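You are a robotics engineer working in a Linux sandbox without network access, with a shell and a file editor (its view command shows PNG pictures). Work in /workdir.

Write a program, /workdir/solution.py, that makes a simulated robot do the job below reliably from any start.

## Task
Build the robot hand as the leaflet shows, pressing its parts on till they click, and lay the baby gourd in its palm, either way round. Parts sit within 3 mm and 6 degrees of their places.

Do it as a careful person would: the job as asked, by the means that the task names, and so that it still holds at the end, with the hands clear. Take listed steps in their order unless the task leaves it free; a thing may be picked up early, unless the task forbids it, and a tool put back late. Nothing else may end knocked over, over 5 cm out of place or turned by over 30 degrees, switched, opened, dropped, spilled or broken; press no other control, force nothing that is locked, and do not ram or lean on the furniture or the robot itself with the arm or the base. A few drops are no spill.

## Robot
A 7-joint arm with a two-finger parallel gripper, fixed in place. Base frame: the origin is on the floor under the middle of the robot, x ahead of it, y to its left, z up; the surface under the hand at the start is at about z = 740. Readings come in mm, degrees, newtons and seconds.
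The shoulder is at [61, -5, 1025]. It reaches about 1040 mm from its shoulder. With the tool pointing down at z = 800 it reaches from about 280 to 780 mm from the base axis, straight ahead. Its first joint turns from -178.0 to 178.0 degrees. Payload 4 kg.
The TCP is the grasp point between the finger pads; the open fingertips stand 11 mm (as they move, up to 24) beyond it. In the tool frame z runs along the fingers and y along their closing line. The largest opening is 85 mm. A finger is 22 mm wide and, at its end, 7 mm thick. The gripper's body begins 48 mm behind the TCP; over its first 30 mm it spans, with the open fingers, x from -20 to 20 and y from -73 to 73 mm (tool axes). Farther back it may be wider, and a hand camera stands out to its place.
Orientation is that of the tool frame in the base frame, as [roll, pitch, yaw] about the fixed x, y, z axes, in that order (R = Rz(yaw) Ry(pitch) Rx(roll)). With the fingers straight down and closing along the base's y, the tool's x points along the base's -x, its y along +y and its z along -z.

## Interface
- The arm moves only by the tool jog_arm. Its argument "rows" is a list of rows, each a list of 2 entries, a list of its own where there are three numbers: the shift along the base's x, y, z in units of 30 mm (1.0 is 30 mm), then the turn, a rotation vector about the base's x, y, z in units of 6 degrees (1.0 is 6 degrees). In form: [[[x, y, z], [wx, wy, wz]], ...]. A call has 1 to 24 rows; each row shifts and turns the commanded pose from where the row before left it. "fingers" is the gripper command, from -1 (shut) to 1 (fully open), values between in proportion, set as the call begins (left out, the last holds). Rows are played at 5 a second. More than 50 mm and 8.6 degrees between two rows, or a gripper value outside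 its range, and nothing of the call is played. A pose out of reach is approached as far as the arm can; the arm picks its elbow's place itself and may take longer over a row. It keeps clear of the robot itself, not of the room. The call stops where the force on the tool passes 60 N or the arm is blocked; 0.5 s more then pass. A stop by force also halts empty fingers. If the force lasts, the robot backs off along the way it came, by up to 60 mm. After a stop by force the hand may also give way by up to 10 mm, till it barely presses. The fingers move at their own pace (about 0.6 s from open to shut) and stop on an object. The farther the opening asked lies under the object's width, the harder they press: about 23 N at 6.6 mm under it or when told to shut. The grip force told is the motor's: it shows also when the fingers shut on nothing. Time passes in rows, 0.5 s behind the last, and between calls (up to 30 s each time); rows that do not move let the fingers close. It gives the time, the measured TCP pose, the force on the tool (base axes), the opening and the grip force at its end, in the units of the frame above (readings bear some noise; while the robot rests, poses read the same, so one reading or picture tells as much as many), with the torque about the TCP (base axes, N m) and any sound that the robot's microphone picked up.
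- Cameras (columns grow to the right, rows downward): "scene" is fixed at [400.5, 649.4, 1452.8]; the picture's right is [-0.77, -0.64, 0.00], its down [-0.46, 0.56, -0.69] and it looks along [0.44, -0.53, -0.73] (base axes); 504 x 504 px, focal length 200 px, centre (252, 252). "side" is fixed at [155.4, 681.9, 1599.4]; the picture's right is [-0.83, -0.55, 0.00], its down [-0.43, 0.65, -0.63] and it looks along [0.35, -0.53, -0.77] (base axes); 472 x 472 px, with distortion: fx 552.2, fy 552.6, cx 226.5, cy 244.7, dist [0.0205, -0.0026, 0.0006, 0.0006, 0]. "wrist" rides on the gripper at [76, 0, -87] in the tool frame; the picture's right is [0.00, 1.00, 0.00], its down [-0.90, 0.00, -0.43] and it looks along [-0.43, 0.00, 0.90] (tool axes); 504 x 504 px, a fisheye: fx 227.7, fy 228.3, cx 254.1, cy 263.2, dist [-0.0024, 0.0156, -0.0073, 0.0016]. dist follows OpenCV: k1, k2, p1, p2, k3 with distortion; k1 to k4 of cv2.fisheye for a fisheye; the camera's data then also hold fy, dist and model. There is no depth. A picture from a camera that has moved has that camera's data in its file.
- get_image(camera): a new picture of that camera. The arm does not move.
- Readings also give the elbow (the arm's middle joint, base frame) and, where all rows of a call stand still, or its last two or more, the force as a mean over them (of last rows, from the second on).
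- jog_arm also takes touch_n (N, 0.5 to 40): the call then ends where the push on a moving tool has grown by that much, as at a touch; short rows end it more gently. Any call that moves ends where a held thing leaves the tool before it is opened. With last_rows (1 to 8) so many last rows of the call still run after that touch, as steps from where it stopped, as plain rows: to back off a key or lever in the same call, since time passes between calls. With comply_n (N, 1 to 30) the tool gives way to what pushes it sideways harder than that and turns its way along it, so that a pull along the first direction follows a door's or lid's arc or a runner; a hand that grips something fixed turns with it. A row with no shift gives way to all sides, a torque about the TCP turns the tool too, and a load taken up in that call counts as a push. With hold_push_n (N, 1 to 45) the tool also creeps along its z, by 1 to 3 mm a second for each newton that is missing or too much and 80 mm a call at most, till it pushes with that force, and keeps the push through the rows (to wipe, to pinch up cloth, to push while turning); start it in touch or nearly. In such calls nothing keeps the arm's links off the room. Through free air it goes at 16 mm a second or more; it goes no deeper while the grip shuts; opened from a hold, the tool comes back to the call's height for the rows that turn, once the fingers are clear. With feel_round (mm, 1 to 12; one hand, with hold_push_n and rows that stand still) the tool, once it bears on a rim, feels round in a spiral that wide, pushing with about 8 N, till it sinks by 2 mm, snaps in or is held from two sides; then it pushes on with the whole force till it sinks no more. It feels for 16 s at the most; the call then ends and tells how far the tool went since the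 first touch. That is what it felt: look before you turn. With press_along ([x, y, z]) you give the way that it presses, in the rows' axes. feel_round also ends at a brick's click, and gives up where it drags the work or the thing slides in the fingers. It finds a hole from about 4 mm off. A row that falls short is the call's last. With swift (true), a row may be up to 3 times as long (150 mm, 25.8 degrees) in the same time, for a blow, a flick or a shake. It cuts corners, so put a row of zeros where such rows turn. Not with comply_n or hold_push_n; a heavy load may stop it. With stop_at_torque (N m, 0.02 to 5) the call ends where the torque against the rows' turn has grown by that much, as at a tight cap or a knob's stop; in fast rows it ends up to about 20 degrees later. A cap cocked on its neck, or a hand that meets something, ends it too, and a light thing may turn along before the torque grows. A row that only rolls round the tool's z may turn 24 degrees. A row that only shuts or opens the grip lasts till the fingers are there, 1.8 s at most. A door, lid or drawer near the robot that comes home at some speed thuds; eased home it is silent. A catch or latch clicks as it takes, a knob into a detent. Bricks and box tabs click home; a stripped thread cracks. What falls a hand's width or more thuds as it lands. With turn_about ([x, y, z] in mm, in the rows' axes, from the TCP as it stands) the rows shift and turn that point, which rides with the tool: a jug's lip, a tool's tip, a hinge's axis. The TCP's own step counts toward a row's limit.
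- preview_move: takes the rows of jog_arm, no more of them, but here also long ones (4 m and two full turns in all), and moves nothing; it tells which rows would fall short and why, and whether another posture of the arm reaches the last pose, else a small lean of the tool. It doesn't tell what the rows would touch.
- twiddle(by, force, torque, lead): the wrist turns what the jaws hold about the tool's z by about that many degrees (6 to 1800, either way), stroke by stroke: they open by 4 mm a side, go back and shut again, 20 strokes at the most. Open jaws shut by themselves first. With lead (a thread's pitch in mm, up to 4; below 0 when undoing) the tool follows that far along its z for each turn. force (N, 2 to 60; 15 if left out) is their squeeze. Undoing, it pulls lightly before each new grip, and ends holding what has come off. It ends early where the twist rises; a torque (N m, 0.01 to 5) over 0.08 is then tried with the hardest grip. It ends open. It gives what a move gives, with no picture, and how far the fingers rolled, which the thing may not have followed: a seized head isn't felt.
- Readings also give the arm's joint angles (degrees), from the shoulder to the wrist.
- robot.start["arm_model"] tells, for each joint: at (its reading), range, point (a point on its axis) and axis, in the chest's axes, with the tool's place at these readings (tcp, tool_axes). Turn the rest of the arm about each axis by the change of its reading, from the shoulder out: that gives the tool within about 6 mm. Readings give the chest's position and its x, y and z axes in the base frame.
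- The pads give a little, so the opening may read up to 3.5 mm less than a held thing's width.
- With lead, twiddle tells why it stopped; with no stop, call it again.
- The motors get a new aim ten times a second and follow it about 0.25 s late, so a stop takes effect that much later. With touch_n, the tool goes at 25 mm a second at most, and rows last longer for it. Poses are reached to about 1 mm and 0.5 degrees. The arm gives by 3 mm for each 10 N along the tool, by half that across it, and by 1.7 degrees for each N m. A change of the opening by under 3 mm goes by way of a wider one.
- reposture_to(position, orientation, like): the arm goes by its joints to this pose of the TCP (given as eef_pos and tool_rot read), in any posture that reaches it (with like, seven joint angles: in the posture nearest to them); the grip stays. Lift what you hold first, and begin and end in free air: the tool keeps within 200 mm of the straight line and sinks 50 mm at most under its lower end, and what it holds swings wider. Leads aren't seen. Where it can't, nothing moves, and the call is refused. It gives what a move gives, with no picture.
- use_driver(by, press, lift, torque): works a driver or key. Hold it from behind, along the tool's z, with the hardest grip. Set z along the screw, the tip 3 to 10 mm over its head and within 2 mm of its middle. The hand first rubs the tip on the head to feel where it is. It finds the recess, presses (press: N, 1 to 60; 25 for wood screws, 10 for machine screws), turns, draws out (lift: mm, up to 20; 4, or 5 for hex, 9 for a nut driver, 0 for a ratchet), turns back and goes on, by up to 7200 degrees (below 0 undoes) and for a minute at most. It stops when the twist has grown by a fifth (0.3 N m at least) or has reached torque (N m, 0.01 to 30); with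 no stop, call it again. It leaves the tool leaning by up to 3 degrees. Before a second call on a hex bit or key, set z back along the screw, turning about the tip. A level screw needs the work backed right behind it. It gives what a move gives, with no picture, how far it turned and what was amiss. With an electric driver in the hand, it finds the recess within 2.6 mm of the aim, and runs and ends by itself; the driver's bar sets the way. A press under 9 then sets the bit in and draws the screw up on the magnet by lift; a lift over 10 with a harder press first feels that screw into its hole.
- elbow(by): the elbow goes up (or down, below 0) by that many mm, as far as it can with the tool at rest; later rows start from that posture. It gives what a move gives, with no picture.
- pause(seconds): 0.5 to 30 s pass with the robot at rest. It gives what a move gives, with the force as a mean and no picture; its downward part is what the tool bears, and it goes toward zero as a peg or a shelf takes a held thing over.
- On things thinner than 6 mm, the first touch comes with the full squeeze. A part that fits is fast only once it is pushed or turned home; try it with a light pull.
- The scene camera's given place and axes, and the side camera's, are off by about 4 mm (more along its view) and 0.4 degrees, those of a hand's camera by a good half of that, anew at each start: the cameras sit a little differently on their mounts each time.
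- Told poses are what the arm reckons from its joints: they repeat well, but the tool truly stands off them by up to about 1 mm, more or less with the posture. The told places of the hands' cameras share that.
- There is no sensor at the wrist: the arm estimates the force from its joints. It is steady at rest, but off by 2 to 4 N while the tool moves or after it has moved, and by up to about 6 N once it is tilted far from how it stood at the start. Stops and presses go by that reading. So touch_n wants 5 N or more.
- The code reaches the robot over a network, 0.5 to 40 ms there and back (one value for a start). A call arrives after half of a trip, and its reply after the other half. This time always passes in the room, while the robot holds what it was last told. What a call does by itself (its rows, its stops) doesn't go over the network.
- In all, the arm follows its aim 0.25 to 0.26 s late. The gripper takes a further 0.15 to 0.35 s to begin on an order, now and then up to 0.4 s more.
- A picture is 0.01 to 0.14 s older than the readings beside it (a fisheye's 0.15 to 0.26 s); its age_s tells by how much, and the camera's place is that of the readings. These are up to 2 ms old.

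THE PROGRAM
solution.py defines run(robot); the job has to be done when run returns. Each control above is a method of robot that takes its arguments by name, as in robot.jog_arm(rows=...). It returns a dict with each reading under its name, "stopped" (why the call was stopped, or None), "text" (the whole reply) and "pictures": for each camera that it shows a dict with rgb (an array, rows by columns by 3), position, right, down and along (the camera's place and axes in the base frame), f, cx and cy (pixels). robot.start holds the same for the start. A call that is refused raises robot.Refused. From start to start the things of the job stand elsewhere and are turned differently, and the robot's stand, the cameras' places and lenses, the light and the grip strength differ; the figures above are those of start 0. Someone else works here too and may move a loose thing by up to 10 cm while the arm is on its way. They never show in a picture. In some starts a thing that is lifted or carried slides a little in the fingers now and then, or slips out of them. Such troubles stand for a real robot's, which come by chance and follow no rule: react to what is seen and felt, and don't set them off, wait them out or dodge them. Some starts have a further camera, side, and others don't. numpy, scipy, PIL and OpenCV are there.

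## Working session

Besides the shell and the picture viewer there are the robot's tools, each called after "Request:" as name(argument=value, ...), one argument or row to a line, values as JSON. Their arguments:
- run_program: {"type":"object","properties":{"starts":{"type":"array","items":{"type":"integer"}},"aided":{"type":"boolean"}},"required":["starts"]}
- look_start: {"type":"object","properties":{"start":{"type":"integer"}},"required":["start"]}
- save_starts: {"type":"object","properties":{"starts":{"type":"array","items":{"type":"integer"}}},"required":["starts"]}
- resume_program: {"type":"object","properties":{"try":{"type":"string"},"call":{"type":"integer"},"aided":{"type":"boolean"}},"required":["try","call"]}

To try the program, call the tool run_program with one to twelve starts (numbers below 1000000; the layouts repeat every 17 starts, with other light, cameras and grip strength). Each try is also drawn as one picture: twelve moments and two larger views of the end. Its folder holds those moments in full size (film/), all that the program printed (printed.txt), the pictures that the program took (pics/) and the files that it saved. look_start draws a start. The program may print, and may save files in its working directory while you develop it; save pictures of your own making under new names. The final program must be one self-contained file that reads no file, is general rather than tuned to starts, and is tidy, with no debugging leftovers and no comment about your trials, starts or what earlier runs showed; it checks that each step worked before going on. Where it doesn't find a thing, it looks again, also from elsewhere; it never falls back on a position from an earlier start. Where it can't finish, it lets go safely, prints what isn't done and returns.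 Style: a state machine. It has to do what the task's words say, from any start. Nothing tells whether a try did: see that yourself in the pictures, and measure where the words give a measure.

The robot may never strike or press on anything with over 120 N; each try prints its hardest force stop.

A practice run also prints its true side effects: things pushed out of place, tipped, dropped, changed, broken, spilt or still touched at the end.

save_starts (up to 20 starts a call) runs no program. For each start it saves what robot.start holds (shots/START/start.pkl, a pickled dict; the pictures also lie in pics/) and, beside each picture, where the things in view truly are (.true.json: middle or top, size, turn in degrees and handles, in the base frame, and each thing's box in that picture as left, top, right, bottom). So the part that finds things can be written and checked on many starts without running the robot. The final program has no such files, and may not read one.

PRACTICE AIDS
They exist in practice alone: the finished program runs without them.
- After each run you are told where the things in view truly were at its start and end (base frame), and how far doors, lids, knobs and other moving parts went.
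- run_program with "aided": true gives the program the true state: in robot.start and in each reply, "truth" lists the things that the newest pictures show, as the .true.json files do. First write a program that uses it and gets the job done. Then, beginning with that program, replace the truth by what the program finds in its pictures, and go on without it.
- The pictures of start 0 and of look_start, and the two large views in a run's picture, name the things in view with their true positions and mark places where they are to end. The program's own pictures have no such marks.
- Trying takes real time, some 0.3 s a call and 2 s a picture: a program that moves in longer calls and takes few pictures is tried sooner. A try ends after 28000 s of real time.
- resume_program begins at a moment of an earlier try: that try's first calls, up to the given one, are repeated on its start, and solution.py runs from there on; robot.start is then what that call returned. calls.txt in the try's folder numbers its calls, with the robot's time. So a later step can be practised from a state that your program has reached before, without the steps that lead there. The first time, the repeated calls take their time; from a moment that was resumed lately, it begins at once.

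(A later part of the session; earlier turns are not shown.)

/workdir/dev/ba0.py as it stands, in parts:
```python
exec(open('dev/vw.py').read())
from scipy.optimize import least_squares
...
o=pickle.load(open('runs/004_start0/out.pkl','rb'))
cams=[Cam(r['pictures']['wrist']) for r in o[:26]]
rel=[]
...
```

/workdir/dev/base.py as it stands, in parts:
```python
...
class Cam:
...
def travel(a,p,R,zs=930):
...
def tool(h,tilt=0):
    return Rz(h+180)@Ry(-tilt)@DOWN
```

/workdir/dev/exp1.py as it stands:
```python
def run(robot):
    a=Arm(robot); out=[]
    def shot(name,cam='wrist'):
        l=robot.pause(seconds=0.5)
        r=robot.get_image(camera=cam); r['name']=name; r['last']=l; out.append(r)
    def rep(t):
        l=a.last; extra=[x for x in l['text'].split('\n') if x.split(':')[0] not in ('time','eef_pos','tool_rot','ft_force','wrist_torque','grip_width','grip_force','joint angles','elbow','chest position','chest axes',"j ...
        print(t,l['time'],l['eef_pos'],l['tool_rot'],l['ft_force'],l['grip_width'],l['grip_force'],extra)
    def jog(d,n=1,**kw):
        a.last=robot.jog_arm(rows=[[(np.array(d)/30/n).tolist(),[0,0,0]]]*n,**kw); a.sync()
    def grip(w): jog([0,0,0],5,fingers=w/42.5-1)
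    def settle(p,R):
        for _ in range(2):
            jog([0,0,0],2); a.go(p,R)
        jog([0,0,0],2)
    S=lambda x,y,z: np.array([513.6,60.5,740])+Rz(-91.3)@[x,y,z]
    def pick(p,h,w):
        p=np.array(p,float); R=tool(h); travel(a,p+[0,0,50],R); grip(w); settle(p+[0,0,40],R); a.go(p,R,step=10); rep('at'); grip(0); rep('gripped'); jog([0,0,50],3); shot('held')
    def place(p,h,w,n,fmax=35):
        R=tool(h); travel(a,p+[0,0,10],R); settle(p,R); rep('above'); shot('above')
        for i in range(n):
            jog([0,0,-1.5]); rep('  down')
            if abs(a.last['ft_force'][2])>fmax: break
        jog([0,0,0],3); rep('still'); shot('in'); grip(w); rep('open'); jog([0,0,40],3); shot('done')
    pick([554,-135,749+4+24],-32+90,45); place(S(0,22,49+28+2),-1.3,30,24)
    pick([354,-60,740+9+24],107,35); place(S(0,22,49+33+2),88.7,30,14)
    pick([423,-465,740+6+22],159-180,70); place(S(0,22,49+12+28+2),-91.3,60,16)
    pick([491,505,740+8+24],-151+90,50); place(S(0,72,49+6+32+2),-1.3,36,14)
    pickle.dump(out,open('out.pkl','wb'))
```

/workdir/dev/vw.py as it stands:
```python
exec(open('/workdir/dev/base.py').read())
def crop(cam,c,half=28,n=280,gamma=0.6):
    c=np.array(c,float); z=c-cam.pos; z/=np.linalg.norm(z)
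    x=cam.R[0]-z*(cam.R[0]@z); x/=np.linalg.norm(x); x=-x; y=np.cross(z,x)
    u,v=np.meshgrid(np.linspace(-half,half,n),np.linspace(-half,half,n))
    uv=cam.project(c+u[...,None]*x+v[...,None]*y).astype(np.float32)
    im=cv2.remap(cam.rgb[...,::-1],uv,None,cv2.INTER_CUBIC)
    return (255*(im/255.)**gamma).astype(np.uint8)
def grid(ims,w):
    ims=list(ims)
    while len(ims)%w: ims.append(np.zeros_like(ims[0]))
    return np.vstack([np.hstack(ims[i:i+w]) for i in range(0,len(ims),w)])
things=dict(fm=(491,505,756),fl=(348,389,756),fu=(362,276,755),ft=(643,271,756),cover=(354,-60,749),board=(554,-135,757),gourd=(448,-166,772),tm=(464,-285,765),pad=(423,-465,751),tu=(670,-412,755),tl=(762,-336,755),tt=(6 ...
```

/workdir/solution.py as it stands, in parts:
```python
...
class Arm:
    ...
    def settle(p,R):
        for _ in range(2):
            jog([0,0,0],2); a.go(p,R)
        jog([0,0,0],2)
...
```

```bash
cd /workdir; cut -c1-260 runs/005_start0/printed.txt
```

```text
at 16.1 [554.4, -135.0, 776.2] [-179.9, 0.0, 58.1] [-1.1, 0.7, 1.2] 45.2 0.0 []
gripped 18.2 [554.5, -135.1, 776.6] [-180.0, 0.0, 58.1] [-0.8, 0.5, 1.0] 18.0 22.5 ['mean force: [-0.93, 0.57, 0.99]']
above 29.1 [536.2, 59.9, 819.6] [-179.9, 0.0, -1.1] [0.8, 1.0, 3.6] 18.0 23.1 ['mean force: [0.63, 0.8, 3.43]']
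  down 30.9 [536.1, 59.7, 819.6] [-180.0, 0.1, -1.0] [0.0, 0.7, 5.7] 18.0 22.9 []
  down 31.6 [536.7, 59.6, 818.7] [-179.9, 0.1, -1.0] [2.1, 0.4, 1.8] 18.0 23.5 []
  down 32.3 [536.1, 59.4, 814.3] [179.9, -0.1, -1.2] [2.7, -0.5, 0.7] 18.0 22.8 []
  down 33.1 [536.4, 59.6, 812.2] [-180.0, 0.0, -1.1] [1.2, 0.6, 1.3] 18.0 23.1 []
  down 33.8 [536.4, 59.6, 810.8] [-180.0, 0.0, -1.1] [0.5, 0.3, 0.6] 18.0 22.5 []
  down 34.5 [536.3, 59.7, 809.6] [-180.0, 0.0, -1.1] [0.3, 0.6, 0.8] 18.0 22.5 []
  down 35.2 [536.3, 59.7, 808.1] [-180.0, 0.0, -1.1] [0.1, 0.8, 0.9] 18.0 22.8 []
  down 36.0 [536.2, 59.7, 807.1] [-180.0, 0.0, -1.1] [0.4, 1.3, 1.2] 18.0 22.6 []
  down 36.7 [536.5, 59.8, 804.5] [-180.0, 0.0, -1.0] [0.8, 1.3, 1.7] 18.0 23.2 []
  down 37.4 [536.2, 59.6, 803.7] [-180.0, 0.0, -1.0] [0.6, 1.2, 1.7] 18.0 23.0 []
  down 38.2 [536.0, 59.6, 802.4] [-180.0, 0.0, -1.0] [0.9, 1.0, 1.1] 18.0 22.5 []
  down 38.9 [536.3, 59.4, 801.1] [-180.0, 0.0, -1.0] [0.6, 0.9, 1.6] 18.0 22.7 []
  down 39.6 [536.4, 59.7, 798.7] [179.9, 0.0, -1.1] [0.8, 0.4, 2.3] 18.0 23.0 []
  down 40.4 [536.5, 59.7, 798.5] [-180.0, 0.0, -1.0] [0.1, 1.0, 3.8] 18.0 23.3 []
  down 41.1 [536.9, 59.2, 797.8] [-180.0, 0.0, -1.0] [0.4, 0.0, 5.8] 18.0 22.9 ['heard: snap']
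  down 41.8 [536.9, 59.2, 797.8] [-180.0, 0.0, -1.1] [-0.2, -0.1, 8.1] 18.0 22.7 []
  down 42.5 [536.9, 59.2, 797.8] [-180.0, -0.1, -1.1] [-1.3, -0.2, 12.0] 18.0 22.9 []
  down 43.3 [536.8, 59.2, 797.8] [-180.0, -0.1, -1.1] [-1.8, -0.2, 13.9] 18.0 22.8 []
  down 44.0 [536.8, 59.2, 797.8] [-180.0, -0.1, -1.0] [-3.0, -0.4, 18.2] 18.0 22.8 []
  down 44.7 [536.8, 59.2, 797.8] [-180.0, -0.2, -1.0] [-3.5, -0.5, 19.6] 18.0 22.9 []
  down 45.5 [536.8, 59.2, 797.8] [179.9, -0.2, -1.0] [-4.7, -0.5, 23.3] 18.0 23.0 []
  down 46.2 [536.8, 59.2, 797.5] [179.9, -0.2, -1.1] [-5.0, -0.8, 24.6] 18.0 23.1 []
  down 46.9 [536.9, 59.2, 797.3] [179.9, -0.2, -1.1] [-5.5, -0.8, 26.6] 18.0 22.4 []
  down 47.6 [536.7, 59.2, 797.0] [179.9, -0.2, -1.1] [-6.8, -1.0, 30.6] 18.0 23.1 []
still 48.8 [536.7, 59.2, 797.0] [179.9, -0.2, -1.1] [-6.8, -1.1, 30.9] 18.0 23.2 ['mean force: [-6.84, -1.03, 30.93]']
open 52.2 [537.1, 59.5, 796.9] [179.9, -0.2, -1.1] [0.2, 2.2, 1.1] 30.0 0.0 ['mean force: [0.02, 2.25, 1.32]']
at 67.7 [353.6, -59.2, 772.9] [179.9, 0.1, 106.9] [-0.7, -0.7, 0.5] 35.2 0.0 []
gripped 69.9 [353.7, -59.2, 772.9] [179.9, 0.1, 107.0] [-0.3, -0.1, 0.5] 12.0 22.6 ['mean force: [-0.35, -0.18, 0.51]']
above 80.6 [535.2, 60.5, 824.0] [179.9, -0.1, 88.5] [-0.2, 1.5, 0.3] 12.0 22.6 ['mean force: [0.15, 1.19, 0.07]']
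  down 82.4 [536.2, 60.1, 822.8] [179.9, -0.1, 88.5] [1.0, 0.8, 0.5] 12.0 23.2 []
  down 83.2 [536.0, 60.1, 821.6] [-179.9, 0.2, 88.5] [0.5, 1.1, 2.7] 12.0 22.8 []
  down 83.9 [536.1, 59.8, 820.7] [179.8, 0.1, 88.6] [2.7, 0.0, 2.6] 12.0 22.2 ['heard: snap']
  down 84.6 [536.1, 59.8, 820.7] [179.9, 0.1, 88.6] [1.9, 0.0, 4.3] 12.0 22.3 []
  down 85.4 [536.1, 59.8, 820.7] [179.9, 0.1, 88.6] [0.9, -0.3, 8.1] 12.0 23.1 []
  down 86.1 [536.1, 59.9, 820.7] [179.8, 0.1, 88.6] [0.2, -0.5, 10.0] 12.0 23.0 []
  down 86.8 [536.1, 59.9, 820.7] [179.8, 0.1, 88.6] [-1.0, -0.8, 13.6] 12.0 22.8 []
  down 87.5 [536.1, 59.9, 820.7] [179.8, 0.1, 88.6] [-1.7, -0.9, 15.7] 12.0 23.3 []
  down 88.3 [536.1, 59.9, 820.6] [179.8, 0.2, 88.6] [-2.8, -1.1, 19.6] 12.0 23.1 []
  down 89.0 [536.1, 59.9, 820.3] [179.8, 0.2, 88.6] [-3.4, -1.0, 21.8] 12.0 23.1 []
  down 89.7 [536.1, 59.9, 820.3] [179.8, 0.2, 88.6] [-4.7, -1.1, 25.4] 12.0 22.7 []
  down 90.5 [536.1, 59.9, 820.2] [179.8, 0.2, 88.6] [-5.2, -1.3, 27.3] 12.0 23.1 []
  down 91.2 [536.1, 59.9, 820.2] [179.8, 0.2, 88.6] [-6.1, -1.6, 30.9] 12.0 23.1 []
  down 91.9 [536.1, 59.9, 820.2] [179.8, 0.2, 88.6] [-6.7, -1.7, 33.0] 12.0 23.4 []
still 93.0 [536.1, 59.9, 820.2] [179.8, 0.2, 88.6] [-6.6, -1.7, 32.8] 12.0 22.6 ['mean force: [-6.61, -1.71, 32.89]']
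open 96.9 [536.1, 59.9, 820.2] [179.8, 0.1, 88.6] [0.2, 1.0, 0.9] 30.4 0.1 ['mean force: [0.2, 0.8, 0.94]']
at 113.8 [422.6, -465.0, 768.0] [-179.6, 0.1, -20.9] [-1.1, 0.6, 1.1] 70.4 0.2 []
gripped 116.0 [423.1, -464.7, 768.4] [180.0, 0.2, -21.0] [-1.4, 0.8, 0.1] 44.0 23.0 ['mean force: [-1.22, 0.72, 0.31]']
above 128.1 [535.8, 59.6, 831.2] [-180.0, -0.1, -91.3] [2.1, -1.9, 2.1] 44.0 22.8 ['mean force: [2.06, -1.91, 2.07]']
  down 129.9 [535.8, 59.6, 831.1] [-179.9, -0.1, -91.3] [1.6, -1.9, 3.7] 44.0 23.2 []
  down 130.6 [536.0, 59.3, 828.4] [-180.0, 0.2, -91.4] [0.9, -1.6, 3.5] 44.0 23.0 []
  down 131.3 [536.1, 59.5, 827.1] [-180.0, 0.2, -91.4] [0.9, -1.8, 2.9] 44.0 23.1 []
  down 132.0 [536.0, 59.4, 825.9] [-180.0, 0.2, -91.4] [0.7, -1.9, 2.7] 44.0 22.6 []
  down 132.8 [536.0, 59.5, 824.6] [-180.0, 0.2, -91.4] [0.7, -2.3, 3.6] 44.0 22.3 []
  down 133.5 [536.0, 59.5, 824.6] [-180.0, 0.2, -91.4] [0.3, -2.4, 5.6] 44.0 22.7 []
  down 134.2 [536.0, 59.5, 824.6] [-180.0, 0.2, -91.4] [-0.8, -2.3, 9.6] 44.0 22.6 []
  down 135.0 [536.0, 59.5, 824.6] [-180.0, 0.2, -91.4] [-1.5, -2.4, 11.5] 44.0 22.3 []
  down 135.7 [536.1, 59.5, 824.6] [-180.0, 0.2, -91.4] [-2.7, -2.5, 15.3] 44.0 22.7 []
  down 136.4 [536.1, 59.5, 824.6] [-180.0, 0.2, -91.4] [-3.3, -2.5, 17.0] 44.0 22.6 []
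  down 137.2 [536.1, 59.5, 824.6] [-180.0, 0.3, -91.4] [-4.5, -2.5, 20.9] 44.0 22.7 []
  down 137.9 [536.2, 59.5, 824.6] [-180.0, 0.3, -91.4] [-4.9, -2.4, 22.8] 44.0 22.9 []
  down 138.6 [536.2, 59.5, 824.5] [-180.0, 0.3, -91.4] [-6.1, -2.5, 26.6] 44.0 23.2 []
  down 139.3 [536.3, 59.5, 824.4] [-179.9, 0.4, -91.4] [-6.9, -2.6, 28.4] 44.0 22.8 []
  down 140.1 [536.4, 59.7, 821.5] [-180.0, 0.4, -91.4] [-6.3, -2.3, 26.9] 44.0 22.9 []
  down 140.8 [536.4, 59.8, 821.3] [-179.9, 0.4, -91.4] [-6.4, -2.7, 28.3] 44.0 23.2 []
still 141.9 [536.5, 59.8, 821.3] [-179.9, 0.4, -91.4] [-6.3, -2.6, 28.3] 44.0 22.7 ['mean force: [-6.31, -2.61, 28.3]']
open 145.8 [536.1, 59.8, 821.4] [-179.9, 0.4, -91.4] [-0.6, 0.4, 1.0] 60.4 0.1 ['mean force: [-0.58, 0.14, 1.07]']
at 161.6 [490.7, 505.1, 772.9] [180.0, -0.2, -60.9] [-0.1, 0.4, 1.0] 50.4 0.1 []
gripped 163.7 [490.8, 505.0, 772.1] [180.0, -0.2, -60.9] [0.1, 1.1, 0.7] 24.0 23.0 ['mean force: [0.05, 1.02, 0.83]']
above 177.0 [584.5, 58.7, 830.1] [179.9, 0.3, -1.3] [-4.4, 0.3, 6.6] 24.0 23.1 ['mean force: [-4.39, 0.28, 6.69]']
  down 178.8 [584.6, 58.8, 830.1] [179.9, 0.3, -1.3] [-5.0, 0.0, 8.2] 24.0 23.0 []
  down 179.5 [584.6, 58.8, 830.1] [179.9, 0.3, -1.3] [-6.1, -0.1, 11.9] 24.0 22.4 []
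  down 180.3 [584.5, 58.7, 830.1] [179.9, 0.3, -1.3] [-6.8, -0.3, 13.5] 24.0 22.4 []
  down 181.0 [584.6, 58.7, 829.9] [179.9, 0.2, -1.3] [-7.4, -0.5, 16.3] 24.0 22.4 []
  down 181.7 [584.2, 58.1, 823.6] [179.9, 0.0, -1.3] [-7.0, -0.4, 7.5] 24.0 22.2 ['heard: snap']
  down 182.4 [584.2, 58.1, 823.6] [179.9, 0.1, -1.3] [-8.1, -0.7, 10.0] 24.0 22.8 []
  down 183.2 [584.2, 58.1, 823.6] [179.9, 0.1, -1.3] [-9.2, -0.9, 12.9] 24.0 22.6 []
  down 183.9 [584.2, 58.1, 823.6] [179.9, 0.1, -1.3] [-10.2, -1.2, 15.7] 24.0 22.5 []
  down 184.6 [584.2, 58.1, 823.6] [179.9, 0.1, -1.3] [-11.3, -1.3, 19.1] 24.0 22.7 []
  down 185.4 [584.2, 58.1, 823.6] [179.9, 0.1, -1.3] [-11.8, -1.4, 20.5] 24.0 22.8 []
  down 186.1 [584.3, 58.1, 823.3] [179.9, 0.1, -1.4] [-12.7, -1.5, 23.7] 24.0 22.4 []
  down 186.8 [584.3, 58.3, 822.8] [179.9, 0.0, -1.3] [-12.3, -0.6, 24.5] 24.0 22.8 []
  down 187.6 [584.5, 58.3, 822.3] [-180.0, 0.0, -1.3] [-12.8, -1.0, 27.0] 24.0 22.8 []
  down 188.3 [584.5, 58.3, 822.3] [-180.0, 0.0, -1.3] [-13.7, -1.2, 29.0] 24.0 23.0 []
still 189.4 [584.6, 58.0, 822.3] [-180.0, 0.0, -1.3] [-13.8, -1.0, 29.2] 24.0 23.1 ['mean force: [-13.8, -1.14, 29.14]']
open 193.2 [584.5, 58.0, 822.3] [-180.0, -0.1, -1.3] [-0.6, 0.9, 1.3] 36.0 0.0 ['mean force: [-0.82, 0.83, 1.37]']
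```

```bash
cd /workdir; grep -n "145.8\| 96.9\|141.9" runs/005_start0/calls.txt; python3 - <<'EOF'
s=open('dev/exp1.py').read()
head=s[:s.index("    pick([554")]
open('dev/exphead.py','w').write(head)
EOF
cat dev/base.py dev/exphead.py > solution.py; cat >> solution.py <<'EOF'
    jog([0,0,22],2); rep('up'); grip(0); rep('g'); jog([0,0,10],3); rep('pull');  jog([0,0,-10],3); rep('back'); grip(70); jog([0,0,70],3)
    for h,t in [(-91,20),(-1,20),(89,20)]:
        travel(a,S(0,22,110)-tool(h)[:,0]*-30,tool(h,t),zs=850); shot('x')
    R=tool(-1.3); travel(a,S(0,22,110),R,zs=850); grip(0)
    jog([0,0,-25],5,touch_n=6); rep('touch')
    for i in range(9): jog([0,0,-3]); rep('press')
    jog([0,0,80],4); rep('up')
    pickle.dump(out,open('out.pkl','wb'))
EOF
```

```text
97:97 96.9 s jog_arm
141:141 141.9 s jog_arm
144:144 145.8 s jog_arm
```

```bash
cd /workdir; sed -i "s/jog(\[0,0,22\],2); rep('up'); grip(0)/jog([0,0,2],2); rep('up'); grip(0)/" solution.py
```

```text
(no output)
```

Request:
resume_program(
  try="005_start0",
  call=144,
  aided=true,
)

```text
start 0: the program ran to its end; ended at 184 s after 32 calls; force stops 0; side effects: none; picture: runs/006_start0/film.png
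truly, at the start (base frame, mm): robot hand stand middle [514.0, 60.0, 772.0], turned -91.0 degrees; palm pad middle [423.0, -465.0, 751.0], turned 159.0 degrees; baby gourd middle [448.0, -166.0, 772.0], turned -90.0 degrees; driver board middle [554.0, -135.0, 757.0], turned -32.0 degrees; palm cover middle [354.0, -60.0, 749.0], turned 107.0 degrees; finger motor middle [491.0, 505.0, 756.0], turned -151.0 degrees; finger lower link middle [487.0, 187.0, 765.0], turned -142.0 degrees; finger upper link middle [362.0, 276.0, 755.0], turned -76.0 degrees; finger tip middle [643.0, 271.0, 756.0], turned 94.0 degrees; finger motor middle [350.0, 57.0, 756.0], turned 139.0 degrees; finger lower link middle [769.0, 341.0, 756.0], turned -15.0 degrees; finger upper link middle [342.0, 109.0, 755.0], turned -8.0 degrees; finger tip middle [548.0, 313.0, 765.0], turned -91.0 degrees; finger motor middle [711.0, -74.0, 756.0], turned -149.0 degrees; finger lower link middle [348.0, 389.0, 756.0], turned 68.0 degrees; finger upper link middle [361.0, 183.0, 755.0], turned -175.0 degrees
truly, at the end (base frame, mm): robot hand stand middle [514.0, 60.0, 772.0], turned -91.0 degrees; palm pad middle [536.0, 60.0, 807.0], turned 89.0 degrees; baby gourd middle [448.0, -166.0, 772.0], turned -90.0 degrees; driver board middle [536.0, 59.0, 779.0], turned -91.0 degrees; palm cover middle [536.0, 59.0, 797.0], turned 89.0 degrees; finger motor middle [491.0, 505.0, 756.0], turned -151.0 degrees; finger lower link middle [487.0, 187.0, 765.0], turned -142.0 degrees; finger upper link middle [362.0, 276.0, 755.0], turned -76.0 degrees; finger tip middle [643.0, 271.0, 756.0], turned 94.0 degrees; finger motor middle [350.0, 57.0, 756.0], turned 139.0 degrees; finger lower link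 middle [769.0, 341.0, 756.0], turned -15.0 degrees; finger upper link middle [342.0, 109.0, 755.0], turned -8.0 degrees; finger tip middle [548.0, 313.0, 765.0], turned -91.0 degrees; finger motor middle [711.0, -74.0, 756.0], turned -149.0 degrees; finger lower link middle [348.0, 389.0, 756.0], turned 68.0 degrees; finger upper link middle [361.0, 183.0, 755.0], turned -175.0 degrees
up 146.7 [535.6, 60.5, 810.7] [-179.9, 0.4, -91.3] [-1.1, 1.0, 5.4] 60.8 0.7 []
g 149.2 [536.3, 60.6, 813.6] [-179.9, 0.2, -91.3] [-1.6, 1.5, 10.5] 46.0 21.8 ['mean force: [-1.74, 1.1, 9.24]']
pull 150.3 [535.2, 59.7, 817.9] [180.0, 0.2, -91.2] [-0.2, 1.4, -1.5] 46.0 22.2 ['heard: pop']
back 151.5 [536.4, 60.7, 813.6] [-179.9, 0.2, -91.2] [-1.9, 1.6, 9.9] 46.0 22.7 []
touch 176.2 [535.5, 60.4, 838.0] [-180.0, 0.2, -1.3] [-0.1, 0.3, 2.5] 0.0 18.8 ['heard: snap', "stopped in row 5: the force on the tool changed by as much as was asked; the commanded pose now lies on the row's line, as far along as the tool got"]
press 176.9 [535.7, 60.5, 837.9] [-180.0, 0.1, -1.3] [-1.2, 0.0, 6.9] 0.0 13.4 []
press 177.7 [535.7, 60.5, 837.8] [-180.0, 0.2, -1.3] [-2.7, -0.3, 12.7] 0.0 13.4 []
press 178.4 [535.7, 60.5, 837.8] [-180.0, 0.2, -1.3] [-4.4, -0.6, 18.3] 0.0 13.0 []
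press 179.1 [535.7, 60.5, 837.8] [-180.0, 0.3, -1.3] [-5.9, -0.7, 23.9] 0.0 12.9 []
press 179.9 [535.7, 60.5, 837.8] [-180.0, 0.2, -1.3] [-7.6, -1.2, 29.5] 0.0 13.2 []
press 180.6 [535.7, 60.5, 837.7] [-180.0, 0.2, -1.3] [-9.2, -1.4, 35.1] 0.0 13.4 []
press 181.3 [535.7, 60.5, 837.7] [-180.0, 0.2, -1.3] [-10.7, -1.8, 40.7] 0.0 12.9 []
press 182.1 [535.7, 60.5, 837.7] [-180.0, 0.2, -1.3] [-12.4, -1.9, 46.3] 0.0 12.8 []
press 182.8 [535.7, 60.5, 837.7] [180.0, 0.1, -1.3] [-14.1, -2.1, 51.8] 0.0 13.1 []
up 184.1 [535.3, 60.8, 891.0] [180.0, 0.1, -1.3] [-0.5, 1.4, 1.0] 0.0 18.3 []
```

```bash
cd /workdir; cat dev/base.py dev/exphead.py > solution.py; cat >> solution.py <<'EOF'
    jog([0,0,70],3)
    pick([423,-465,740+6+22],159,70)
    for h in (-91.3,88.7):
        R=tool(h); p=S(0,22,100); travel(a,p+[0,0,10],R); settle(p,R); rep('above')
        jog([0,0,-20],10,touch_n=6); rep('touch')
        for i in range(3): jog([0,0,-2.5]); rep('press')
        jog([0,0,7.5],2); rep('back')
        for i in range(8): jog([0,0,2.5]); rep('pull')
        jog([0,0,30],3); rep('up')
EOF
```

```text
(no output)
```

Request:
resume_program(
  try="005_start0",
  call=97,
  aided=true,
)

```text
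start 0: the program ran to its end; ended at 167 s after 60 calls; force stops 0; side effects: rh pad is still touched; picture: runs/007_start0/film.png
truly, at the start (base frame, mm): robot hand stand middle [514.0, 60.0, 772.0], turned -91.0 degrees; palm pad middle [423.0, -465.0, 751.0], turned 159.0 degrees; baby gourd middle [448.0, -166.0, 772.0], turned -90.0 degrees; driver board middle [554.0, -135.0, 757.0], turned -32.0 degrees; palm cover middle [354.0, -60.0, 749.0], turned 107.0 degrees; finger motor middle [491.0, 505.0, 756.0], turned -151.0 degrees; finger lower link middle [487.0, 187.0, 765.0], turned -142.0 degrees; finger upper link middle [362.0, 276.0, 755.0], turned -76.0 degrees; finger tip middle [643.0, 271.0, 756.0], turned 94.0 degrees; finger motor middle [350.0, 57.0, 756.0], turned 139.0 degrees; finger lower link middle [769.0, 341.0, 756.0], turned -15.0 degrees; finger upper link middle [342.0, 109.0, 755.0], turned -8.0 degrees; finger tip middle [548.0, 313.0, 765.0], turned -91.0 degrees; finger motor middle [711.0, -74.0, 756.0], turned -149.0 degrees; finger lower link middle [348.0, 389.0, 756.0], turned 68.0 degrees; finger upper link middle [361.0, 183.0, 755.0], turned -175.0 degrees
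truly, at the end (base frame, mm): robot hand stand middle [514.0, 60.0, 772.0], turned -91.0 degrees; palm pad middle [535.0, 60.0, 858.0], turned 89.0 degrees; baby gourd middle [448.0, -166.0, 772.0], turned -90.0 degrees; driver board middle [536.0, 59.0, 779.0], turned -91.0 degrees; palm cover middle [536.0, 59.0, 797.0], turned 89.0 degrees; finger motor middle [491.0, 505.0, 756.0], turned -151.0 degrees; finger lower link middle [487.0, 187.0, 765.0], turned -142.0 degrees; finger upper link middle [362.0, 276.0, 755.0], turned -76.0 degrees; finger tip middle [643.0, 271.0, 756.0], turned 94.0 degrees; finger motor middle [350.0, 57.0, 756.0], turned 139.0 degrees; finger lower link middle [769.0, 341.0, 756.0], turned -15.0 degrees; finger upper link middle [342.0, 109.0, 755.0], turned -8.0 degrees; finger tip middle [548.0, 313.0, 765.0], turned -91.0 degrees; finger motor middle [711.0, -74.0, 756.0], turned -149.0 degrees; finger lower link middle [348.0, 389.0, 756.0], turned 68.0 degrees; finger upper link middle [361.0, 183.0, 755.0], turned -175.0 degrees
, 59.8, 824.1] [-179.9, -0.2, -91.3] [-0.2, -1.1, 3.8] 44.0 23.2 []
press 134.4 [535.9, 59.7, 824.0] [-179.8, -0.2, -91.3] [-1.5, -0.9, 8.3] 44.0 22.9 []
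press 135.1 [536.0, 59.7, 824.0] [-179.8, -0.2, -91.3] [-3.3, -1.0, 14.2] 44.0 23.2 []
back 136.1 [535.9, 59.8, 824.1] [180.0, -0.3, -91.3] [0.9, -1.2, 0.8] 44.0 22.6 []
pull 136.8 [535.9, 59.8, 825.1] [179.9, -0.4, -91.3] [2.7, -0.9, -3.6] 44.0 23.3 []
pull 137.5 [536.0, 59.8, 827.7] [179.9, -0.4, -91.3] [2.8, -0.1, -4.1] 44.0 23.6 []
pull 138.2 [536.0, 59.8, 830.1] [179.9, -0.4, -91.3] [2.4, -1.0, -3.0] 44.0 22.8 []
pull 139.1 [535.2, 61.0, 834.3] [179.8, -0.3, -91.2] [-1.1, 1.2, -0.2] 44.0 23.2 []
pull 139.9 [535.5, 60.7, 837.3] [179.9, -0.3, -91.3] [-1.6, 1.6, -0.2] 44.0 22.9 []
pull 140.6 [535.7, 60.5, 839.3] [179.9, -0.3, -91.3] [-1.0, 1.8, -0.3] 44.0 23.1 []
pull 141.3 [535.7, 60.6, 842.6] [179.9, -0.3, -91.3] [-0.8, 2.2, -0.3] 44.0 22.9 []
pull 142.1 [535.8, 60.5, 844.5] [179.9, -0.3, -91.3] [-1.4, 1.5, -0.3] 44.0 22.7 []
up 143.2 [536.0, 60.8, 874.8] [179.9, -0.3, -91.2] [1.1, 0.8, -0.3] 44.0 23.2 []
above 154.4 [535.4, 59.8, 839.7] [180.0, -0.2, 88.8] [-0.8, 1.7, -0.2] 44.0 22.5 ['mean force: [-0.8, 1.64, -0.3]']
touch 156.9 [536.0, 59.4, 824.1] [-179.9, -0.2, 88.8] [0.5, 0.3, 1.9] 44.0 22.9 ["stopped in row 10: the force on the tool changed by as much as was asked; the commanded pose now lies on the row's line, as far along as the tool got"]
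press 157.6 [536.1, 59.4, 824.1] [-179.9, -0.1, 88.8] [-0.7, 0.1, 5.7] 44.0 22.5 []
press 158.4 [536.1, 59.4, 824.1] [-179.9, -0.1, 88.8] [-2.2, 0.0, 11.4] 44.0 22.8 []
press 159.1 [536.1, 59.4, 824.0] [-179.9, -0.1, 88.8] [-3.2, -0.1, 15.1] 44.0 22.7 []
back 160.0 [536.0, 59.3, 824.1] [180.0, -0.2, 88.8] [0.3, 0.8, 2.1] 44.0 22.4 []
pull 160.7 [535.8, 59.5, 826.7] [179.9, -0.2, 88.8] [1.3, 0.4, -0.2] 44.0 22.7 []
pull 161.5 [535.8, 59.8, 829.1] [179.9, -0.1, 88.7] [0.5, 0.5, -0.8] 44.0 22.4 []
pull 162.2 [535.7, 59.5, 832.0] [179.9, -0.2, 88.8] [0.2, 1.1, -0.5] 44.0 22.8 []
pull 162.9 [534.9, 59.5, 834.5] [179.9, -0.2, 88.8] [0.5, 1.7, -0.6] 44.0 22.7 []
pull 163.7 [534.9, 59.3, 836.4] [179.9, -0.2, 88.8] [0.3, 1.7, -0.6] 44.0 23.4 []
pull 164.4 [535.2, 59.4, 839.4] [179.9, -0.2, 88.8] [-0.4, 1.9, -0.1] 44.0 22.4 []
pull 165.1 [535.2, 59.5, 841.4] [179.9, -0.2, 88.8] [-0.8, 1.5, 0.3] 44.0 22.4 []
pull 165.8 [535.3, 59.7, 844.4] [179.9, -0.2, 88.8] [-0.4, 1.4, 0.0] 44.0 23.4 []
up 167.0 [535.7, 59.8, 874.5] [179.9, -0.2, 88.8] [-0.6, 0.9, 0.1] 44.0 22.6 []
```

```bash
cd /workdir; cut -c1-170 runs/007_start0/printed.txt | head -18
```

```text
at 116.4 [422.8, -464.1, 767.9] [180.0, -0.1, 159.3] [-0.8, 0.9, 1.4] 70.4 0.0 []
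gripped 118.6 [422.7, -464.4, 768.1] [-180.0, -0.1, 159.2] [-0.8, 1.5, 1.2] 44.0 22.9 ['mean force: [-0.93, 1.24, 1.24]']
above 130.4 [535.8, 59.9, 839.8] [-180.0, 0.1, -91.2] [-0.4, 1.9, 0.2] 44.0 22.5 ['mean force: [-0.21, 1.89, 0.31]']
touch 132.9 [536.1, 59.8, 824.2] [179.8, -0.3, -91.3] [-0.3, 0.0, 1.3] 44.0 22.5 ["stopped in row 10: the force on the tool changed by as much as was asked; the commanded
press 133.7 [535.9, 59.8, 824.1] [-179.9, -0.2, -91.3] [-0.2, -1.1, 3.8] 44.0 23.2 []
press 134.4 [535.9, 59.7, 824.0] [-179.8, -0.2, -91.3] [-1.5, -0.9, 8.3] 44.0 22.9 []
press 135.1 [536.0, 59.7, 824.0] [-179.8, -0.2, -91.3] [-3.3, -1.0, 14.2] 44.0 23.2 []
back 136.1 [535.9, 59.8, 824.1] [180.0, -0.3, -91.3] [0.9, -1.2, 0.8] 44.0 22.6 []
pull 136.8 [535.9, 59.8, 825.1] [179.9, -0.4, -91.3] [2.7, -0.9, -3.6] 44.0 23.3 []
pull 137.5 [536.0, 59.8, 827.7] [179.9, -0.4, -91.3] [2.8, -0.1, -4.1] 44.0 23.6 []
pull 138.2 [536.0, 59.8, 830.1] [179.9, -0.4, -91.3] [2.4, -1.0, -3.0] 44.0 22.8 []
pull 139.1 [535.2, 61.0, 834.3] [179.8, -0.3, -91.2] [-1.1, 1.2, -0.2] 44.0 23.2 []
pull 139.9 [535.5, 60.7, 837.3] [179.9, -0.3, -91.3] [-1.6, 1.6, -0.2] 44.0 22.9 []
pull 140.6 [535.7, 60.5, 839.3] [179.9, -0.3, -91.3] [-1.0, 1.8, -0.3] 44.0 23.1 []
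pull 141.3 [535.7, 60.6, 842.6] [179.9, -0.3, -91.3] [-0.8, 2.2, -0.3] 44.0 22.9 []
pull 142.1 [535.8, 60.5, 844.5] [179.9, -0.3, -91.3] [-1.4, 1.5, -0.3] 44.0 22.7 []
up 143.2 [536.0, 60.8, 874.8] [179.9, -0.3, -91.2] [1.1, 0.8, -0.3] 44.0 23.2 []
above 154.4 [535.4, 59.8, 839.7] [180.0, -0.2, 88.8] [-0.8, 1.7, -0.2] 44.0 22.5 ['mean force: [-0.8, 1.64, -0.3]']
```

```bash
cd /workdir; sed -i 's/l\[.grip_force.\],extra)/l["grip_force"],[e[:110] for e in extra])/' dev/exphead.py; cat dev/base.py dev/exphead.py > solution.py; cat >> solution.py <<'EOF'
    grip(60); jog([0,0,60],3)
    R=tool(-1.3); travel(a,S(0,22,110),R,zs=850); grip(0)
    jog([0,0,-25],5,touch_n=6); rep('touch')
    for i in range(3): jog([0,0,-7]); rep('press')
    jog([0,0,80],4); rep('up')
    pick([491,505,740+8+24],-151+90,50)
    for mode in ('plain','feel'):
      for dx,dy,da in [(1.5,0,0),(-1.5,0,0),(0,1.5,0),(0,-1.5,0),(3,0,0),(0,3,0),(0,-3,0),(0,0,5),(0,0,10)]:
        R=tool(-1.3+da); p=S(dx+1.2,71.8+dy,52+32+10); travel(a,p+[0,0,5],R,zs=850); settle(p,R); print(mode,dx,dy,da); rep('  above')
        if mode=='plain':
            jog([0,0,-16],8); rep('  pressed')
        else:
            jog([0,0,0],3,hold_push_n=14,feel_round=4); rep('  felt')
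        jog([0,0,30],8); rep('  up')
        if a.last['grip_width']<20: return
EOF
grep -n " 136.1 " runs/007_start0/calls.txt
```

```text
126:126 136.1 s jog_arm
```

Request:
resume_program(
  try="007_start0",
  call=126,
  aided=true,
)

```text
start 0: the program ran to its end; ended at 372 s after 187 calls; force stops 0; side effects: rh motor a is still touched; picture: runs/008_start0/film.png
truly, at the start (base frame, mm): robot hand stand middle [514.0, 60.0, 772.0], turned -91.0 degrees; palm pad middle [423.0, -465.0, 751.0], turned 159.0 degrees; baby gourd middle [448.0, -166.0, 772.0], turned -90.0 degrees; driver board middle [554.0, -135.0, 757.0], turned -32.0 degrees; palm cover middle [354.0, -60.0, 749.0], turned 107.0 degrees; finger motor middle [491.0, 505.0, 756.0], turned -151.0 degrees; finger lower link middle [487.0, 187.0, 765.0], turned -142.0 degrees; finger upper link middle [362.0, 276.0, 755.0], turned -76.0 degrees; finger tip middle [643.0, 271.0, 756.0], turned 94.0 degrees; finger motor middle [350.0, 57.0, 756.0], turned 139.0 degrees; finger lower link middle [769.0, 341.0, 756.0], turned -15.0 degrees; finger upper link middle [342.0, 109.0, 755.0], turned -8.0 degrees; finger tip middle [548.0, 313.0, 765.0], turned -91.0 degrees; finger motor middle [711.0, -74.0, 756.0], turned -149.0 degrees; finger lower link middle [348.0, 389.0, 756.0], turned 68.0 degrees; finger upper link middle [361.0, 183.0, 755.0], turned -175.0 degrees
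truly, at the end (base frame, mm): robot hand stand middle [514.0, 60.0, 772.0], turned -91.0 degrees; palm pad middle [536.0, 60.0, 807.0], turned -91.0 degrees; baby gourd middle [448.0, -166.0, 772.0], turned -90.0 degrees; palm cover middle [536.0, 59.0, 797.0], turned 89.0 degrees; finger motor middle [583.0, 60.0, 845.0], turned -83.0 degrees; finger lower link middle [487.0, 187.0, 765.0], turned -142.0 degrees; finger upper link middle [362.0, 276.0, 755.0], turned -76.0 degrees; finger tip middle [643.0, 271.0, 756.0], turned 94.0 degrees; finger motor middle [350.0, 57.0, 756.0], turned 139.0 degrees; finger lower link middle [769.0, 341.0, 756.0], turned -15.0 degrees; finger upper link middle [342.0, 109.0, 755.0], turned -8.0 degrees; finger tip middle [548.0, 313.0, 765.0], turned -91.0 degrees; finger motor middle [711.0, -74.0, 756.0], turned -149.0 degrees; finger lower link middle [348.0, 389.0, 756.0], turned 68.0 degrees; finger upper link middle [361.0, 183.0, 755.0], turned -175.0 degrees; finger tip middle [524.0, 354.0, 765.0], turned -94.0 degrees
6, 1.3, 0.9] 24.0 23.2 ['mean force: [0.65, 1.29, 0.89]']
  felt 318.0 [583.7, 58.3, 822.5] [179.8, 0.0, -1.4] [-0.8, 0.2, 1.6] 24.0 23.7 ['mean force: [-0.41, 0.31, 7.92]', 'the tool went since the first touch: [-2.6, 3.6, -7.5]', 'heard: snap', 'stopped in row 3: it sank and bears again, or is held from two sides; the commanded pose is now the measured o']
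  up 320.1 [583.7, 58.5, 853.3] [179.8, -0.1, -1.5] [0.5, 1.0, -0.4] 24.0 22.8 ['heard: pop']
feel 0 3 0
  above 325.9 [587.1, 57.3, 833.8] [-179.9, -0.4, -1.0] [-0.2, 1.2, 0.7] 24.0 23.0 ['mean force: [-0.16, 1.2, 0.62]']
  felt 331.0 [583.6, 58.3, 822.4] [-179.8, 0.0, -1.0] [1.0, 1.7, 2.6] 24.0 22.7 ['mean force: [-0.74, 1.37, 7.92]', 'the tool went since the first touch: [-3.7, 0.9, -7.6]', 'heard: snap', 'stopped in row 3: it sank and bears again, or is held from two sides; the commanded pose is now the measured o']
  up 333.1 [584.1, 58.5, 853.1] [-179.8, 0.0, -1.0] [-0.8, 1.9, -0.5] 24.0 22.3 ['heard: pop']
feel 0 -3 0
  above 338.9 [582.4, 58.0, 834.3] [-179.8, 0.0, -1.0] [-0.3, 0.2, 0.4] 24.0 22.8 ['mean force: [-0.26, 0.17, 0.45]']
  felt 341.4 [584.0, 58.4, 822.6] [-179.9, 0.0, -1.0] [0.0, 0.5, 2.1] 24.0 22.7 ['mean force: [-0.51, 0.87, 6.18]', 'the tool went since the first touch: [0.3, 0.3, -0.8]', 'heard: snap', 'stopped in row 3: it sank and bears again, or is held from two sides; the commanded pose is now the measured o']
  up 343.5 [583.6, 58.3, 852.9] [-179.9, -0.1, -1.0] [0.1, 0.8, -0.2] 24.0 22.5 ['heard: pop']
feel 0 0 5
  above 349.2 [585.2, 57.6, 833.7] [-180.0, 0.0, 3.6] [0.0, 0.9, 0.8] 24.0 22.6 ['mean force: [-0.09, 0.9, 0.85]']
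  felt 355.8 [582.8, 58.9, 828.6] [179.4, -1.2, 1.6] [0.3, 0.4, 2.5] 24.0 23.2 ['mean force: [-1.61, 0.38, 8.47]', 'the tool went since the first touch: [-2.0, 1.2, -0.5]', 'stopped in row 3: it sank and bears again, or is held from two sides; the commanded pose is now the measured o']
  up 357.9 [582.9, 59.6, 859.2] [179.4, -1.2, 1.6] [0.4, 1.3, 0.7] 24.0 22.6 []
feel 0 0 10
  above 363.8 [585.3, 57.6, 833.6] [-179.9, -0.1, 8.5] [-0.1, 1.5, 0.5] 24.0 23.0 ['mean force: [-0.06, 1.51, 0.53]']
  felt 369.8 [582.4, 59.6, 829.1] [179.0, -1.2, 7.2] [0.6, 0.0, 0.3] 24.0 22.4 ['mean force: [-1.86, 0.35, 7.14]', 'the tool went since the first touch: [-2.0, 2.0, -0.1]', 'stopped in row 3: it sank and bears again, or is held from two sides; the commanded pose is now the measured o']
  up 371.9 [582.4, 59.9, 859.5] [179.1, -1.2, 7.2] [-1.5, 2.1, 0.2] 24.0 22.8 []
```

```bash
cd /workdir; sed "s/'mean force: [^']*'//" runs/008_start0/printed.txt | cut -c1-270 | head -62
```

```text
touch 146.4 [535.8, 59.9, 837.9] [-179.7, 0.1, -1.6] [0.4, 0.8, 2.5] 0.0 18.1 ['stopped in row 5: the force on the tool changed by as much as was asked; the commanded pose now lies on the ro']
press 147.1 [535.7, 59.9, 837.8] [-179.7, -0.1, -1.6] [-2.8, 0.3, 14.1] 0.0 13.2 []
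press 147.9 [535.7, 59.9, 837.8] [-179.7, -0.1, -1.6] [-6.7, -0.3, 27.6] 0.0 13.4 []
press 148.6 [535.7, 59.9, 837.7] [-179.7, -0.2, -1.6] [-10.8, -0.6, 40.7] 0.0 12.8 []
up 149.9 [535.6, 59.8, 897.4] [-179.7, -0.1, -1.6] [-0.3, 0.4, -0.2] 0.0 18.7 []
at 162.4 [490.1, 504.8, 772.1] [-179.9, 0.0, -61.1] [1.1, 2.0, 0.7] 49.6 0.0 []
gripped 164.5 [490.8, 505.2, 772.0] [179.8, 0.0, -61.1] [0.1, 2.2, 0.6] 24.0 22.5 []
plain 1.5 0 0
  above 175.6 [585.2, 56.3, 834.2] [-179.9, -0.2, -1.4] [-0.2, 1.2, 0.7] 24.0 22.4 []
  pressed 177.7 [584.9, 56.6, 830.1] [-179.8, -0.2, -1.4] [-6.0, 0.4, 21.0] 24.0 22.9 []
  up 179.8 [585.7, 56.2, 848.5] [-179.9, -0.2, -1.4] [0.0, 0.2, 0.3] 24.0 23.1 []
plain -1.5 0 0
  above 185.5 [586.1, 59.6, 833.6] [-179.6, 0.2, -1.4] [-0.7, 0.6, 0.2] 24.0 22.7 []
  pressed 187.6 [587.2, 59.8, 830.4] [-179.6, 0.0, -1.4] [-5.3, 0.6, 22.6] 24.0 23.2 []
  up 189.8 [586.3, 59.6, 848.4] [-179.6, 0.2, -1.4] [0.3, 1.6, 0.2] 24.0 22.4 []
plain 0 1.5 0
  above 195.5 [586.8, 57.3, 834.3] [179.9, -0.1, -1.0] [-0.2, 0.7, 0.7] 24.0 22.8 []
  pressed 197.6 [587.4, 57.8, 830.3] [-180.0, -0.2, -1.0] [-5.3, 0.7, 21.5] 24.0 23.1 []
  up 199.7 [586.6, 57.2, 849.4] [179.9, -0.1, -1.0] [0.4, 1.0, -0.7] 24.0 22.8 []
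plain 0 -1.5 0
  above 205.4 [584.0, 57.7, 833.8] [179.9, -0.1, -1.5] [0.5, 0.7, 0.8] 24.0 23.0 []
  pressed 207.6 [583.5, 58.5, 823.0] [180.0, -0.4, -1.5] [-2.5, 0.6, 10.6] 24.0 22.9 ['heard: snap']
  up 209.7 [583.4, 57.8, 848.3] [179.9, -0.1, -1.5] [-0.7, 0.7, -0.3] 24.0 22.8 ['heard: pop']
plain 3 0 0
  above 215.4 [585.3, 55.1, 833.7] [-179.9, 0.1, -1.3] [-0.2, 1.0, 0.6] 24.0 23.3 []
  pressed 217.6 [585.8, 54.7, 829.9] [-179.6, -0.1, -1.2] [-5.1, 1.0, 20.8] 24.0 22.3 []
  up 219.7 [585.6, 55.0, 848.7] [-179.9, 0.0, -1.3] [0.6, 1.0, -1.2] 24.0 22.1 []
plain 0 3 0
  above 225.4 [588.1, 57.8, 833.9] [-179.9, 0.2, -1.3] [0.3, -0.4, 0.0] 24.0 23.1 []
  pressed 227.5 [589.1, 57.9, 830.0] [-179.8, 0.1, -1.3] [-4.5, -0.3, 20.7] 24.0 23.4 []
  up 229.6 [588.0, 57.4, 848.2] [-179.8, 0.1, -1.3] [0.3, 0.3, -0.5] 24.0 22.7 []
plain 0 -3 0
  above 235.3 [582.1, 58.1, 833.8] [179.8, -0.2, -1.3] [0.6, -0.3, -0.4] 24.0 22.4 []
  pressed 237.5 [583.4, 58.2, 822.7] [179.8, -0.8, -1.3] [-0.2, 0.0, 9.4] 24.0 22.7 ['heard: snap']
  up 239.6 [581.8, 58.4, 848.6] [179.8, -0.2, -1.3] [0.2, 0.7, -0.9] 24.0 23.0 ['heard: pop']
plain 0 0 5
  above 245.3 [585.5, 58.5, 834.1] [179.5, 0.2, 3.6] [0.4, 2.1, 0.7] 24.0 22.7 []
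  pressed 247.4 [586.5, 58.6, 829.9] [179.4, 0.0, 3.6] [-4.4, 0.6, 21.9] 24.0 23.5 []
  up 249.6 [586.0, 57.6, 848.2] [179.5, 0.2, 3.5] [-0.5, 0.8, 0.3] 24.0 23.0 []
plain 0 0 10
  above 255.4 [585.7, 57.5, 833.4] [-179.9, -0.3, 8.7] [0.5, -0.1, 0.6] 24.0 22.8 []
  pressed 257.5 [586.5, 57.7, 830.0] [-179.9, -0.5, 8.7] [-4.6, 0.2, 21.5] 24.0 23.1 []
  up 259.6 [585.5, 57.9, 848.3] [-179.9, -0.4, 8.7] [0.2, 0.8, -0.2] 24.0 23.1 []
feel 1.5 0 0
  above 265.6 [584.8, 56.4, 833.8] [-179.7, 0.3, -1.4] [-0.4, 0.2, 0.4] 24.0 22.8 []
  felt 269.4 [583.7, 58.1, 822.6] [-179.7, -0.1, -1.4] [-0.7, 0.8, 1.6] 24.0 23.0 [, 'the tool went since the first touch: [-1.6, 1.3, -6.6]', 'heard: snap', 'stopped in row 3: it sank and bears again, or is held from two sides; the commanded pose is now the measured o'
  up 271.5 [584.3, 58.2, 852.3] [-179.7, -0.2, -1.4] [0.6, 1.2, 0.1] 24.0 22.8 ['heard: pop']
feel -1.5 0 0
  above 277.2 [586.1, 58.8, 833.8] [-180.0, 0.2, -1.4] [0.9, 0.1, 0.0] 24.0 22.9 []
  felt 280.9 [584.1, 58.2, 822.5] [-179.9, 0.4, -1.3] [0.4, 0.4, 2.8] 24.0 22.8 [, 'the tool went since the first touch: [-1.9, -0.8, -7.2]', 'heard: snap', 'stopped in row 3: it sank and bears again, or is held from two sides; the commanded pose is now the measured o']
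  up 283.0 [584.3, 58.4, 853.4] [-179.9, 0.4, -1.3] [0.7, 0.6, -0.5] 24.0 22.4 ['heard: pop']
feel 0 1.5 0
  above 288.7 [587.1, 58.5, 834.1] [179.4, 0.0, -0.9] [0.1, 1.2, 1.0] 24.0 22.8 []
  felt 294.0 [583.7, 58.4, 822.5] [179.8, 0.0, -0.9] [0.3, 0.2, 2.7] 24.0 22.6 [, 'the tool went since the first touch: [-3.2, -0.1, -7.6]', 'heard: snap', 'stopped in row 3: it sank and bears again, or is held from two sides; the commanded pose is now the measured o']
  up 296.1 [584.1, 58.6, 853.4] [179.8, 0.0, -0.9] [-0.2, 1.0, -0.8] 24.0 22.6 ['heard: pop']
feel 0 -1.5 0
  above 301.8 [584.0, 58.0, 834.0] [-179.9, -0.4, -1.5] [0.9, 0.5, 0.6] 24.0 23.6 []
  felt 304.1 [583.8, 58.2, 822.4] [180.0, 0.1, -1.4] [-0.5, 0.6, 2.0] 24.0 22.8 [, 'the tool went since the first touch: [0.0, 0.3, -0.8]', 'heard: snap', 'stopped in row 3: it sank and bears again, or is held from two sides; the commanded pose is now the measured o']
  up 306.3 [584.1, 58.1, 853.3] [179.9, 0.0, -1.4] [-0.7, 0.9, -0.5] 24.0 22.7 ['heard: pop']
feel 3 0 0
  above 312.0 [586.1, 54.6, 834.2] [179.9, 0.1, -1.4] [0.6, 1.3, 0.9] 24.0 23.2 []
  felt 318.0 [583.7, 58.3, 822.5] [179.8, 0.0, -1.4] [-0.8, 0.2, 1.6] 24.0 23.7 [, 'the tool went since the first touch: [-2.6, 3.6, -7.5]', 'heard: snap', 'stopped in row 3: it sank and bears again, or is held from two sides; the commanded pose is now the measured o']
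```

```bash
cd /workdir; df -h . | tail -1; cat > dev/t1.py <<'EOF'
exec(open('dev/vw.py').read())
ims=[];hs=[]
for s in range(17):
    d=pickle.load(open(f'shots/{s}/start.pkl','rb'))
    c=Cam(d['pictures']['wrist'])
    L=np.log(cv2.GaussianBlur(c.rgb.astype(np.float32),None,0.8)+8)
    a=L[...,0]-L[...,1]; b=L[...,1]-L[...,2]
    m=(L[...,0]>np.log(70))
    H=np.histogram2d(b[m],a[m],bins=[np.linspace(-.2,1.4,241),np.linspace(-.4,.8,241)])[0]
    h=cv2.applyColorMap((255*np.log1p(H)/np.log1p(H.max())).astype(np.uint8),cv2.COLORMAP_JET)
    for k in np.arange(0,1.3,.2): h[int((k+.2)/1.6*240),::4]=255
    for k in np.arange(-.2,.7,.2): h[::4,int((k+.4)/1.2*240)]=255
    cv2.putText(h,str(s),(5,20),0,.6,(255,255,255)); hs.append(h); ims.append(c.rgb)
cv2.imwrite('v/a.png',grid(hs,6))
EOF
python3 dev/t1.py
```

```text
/dev/vda        252G  1.7G   80G   3% /
```

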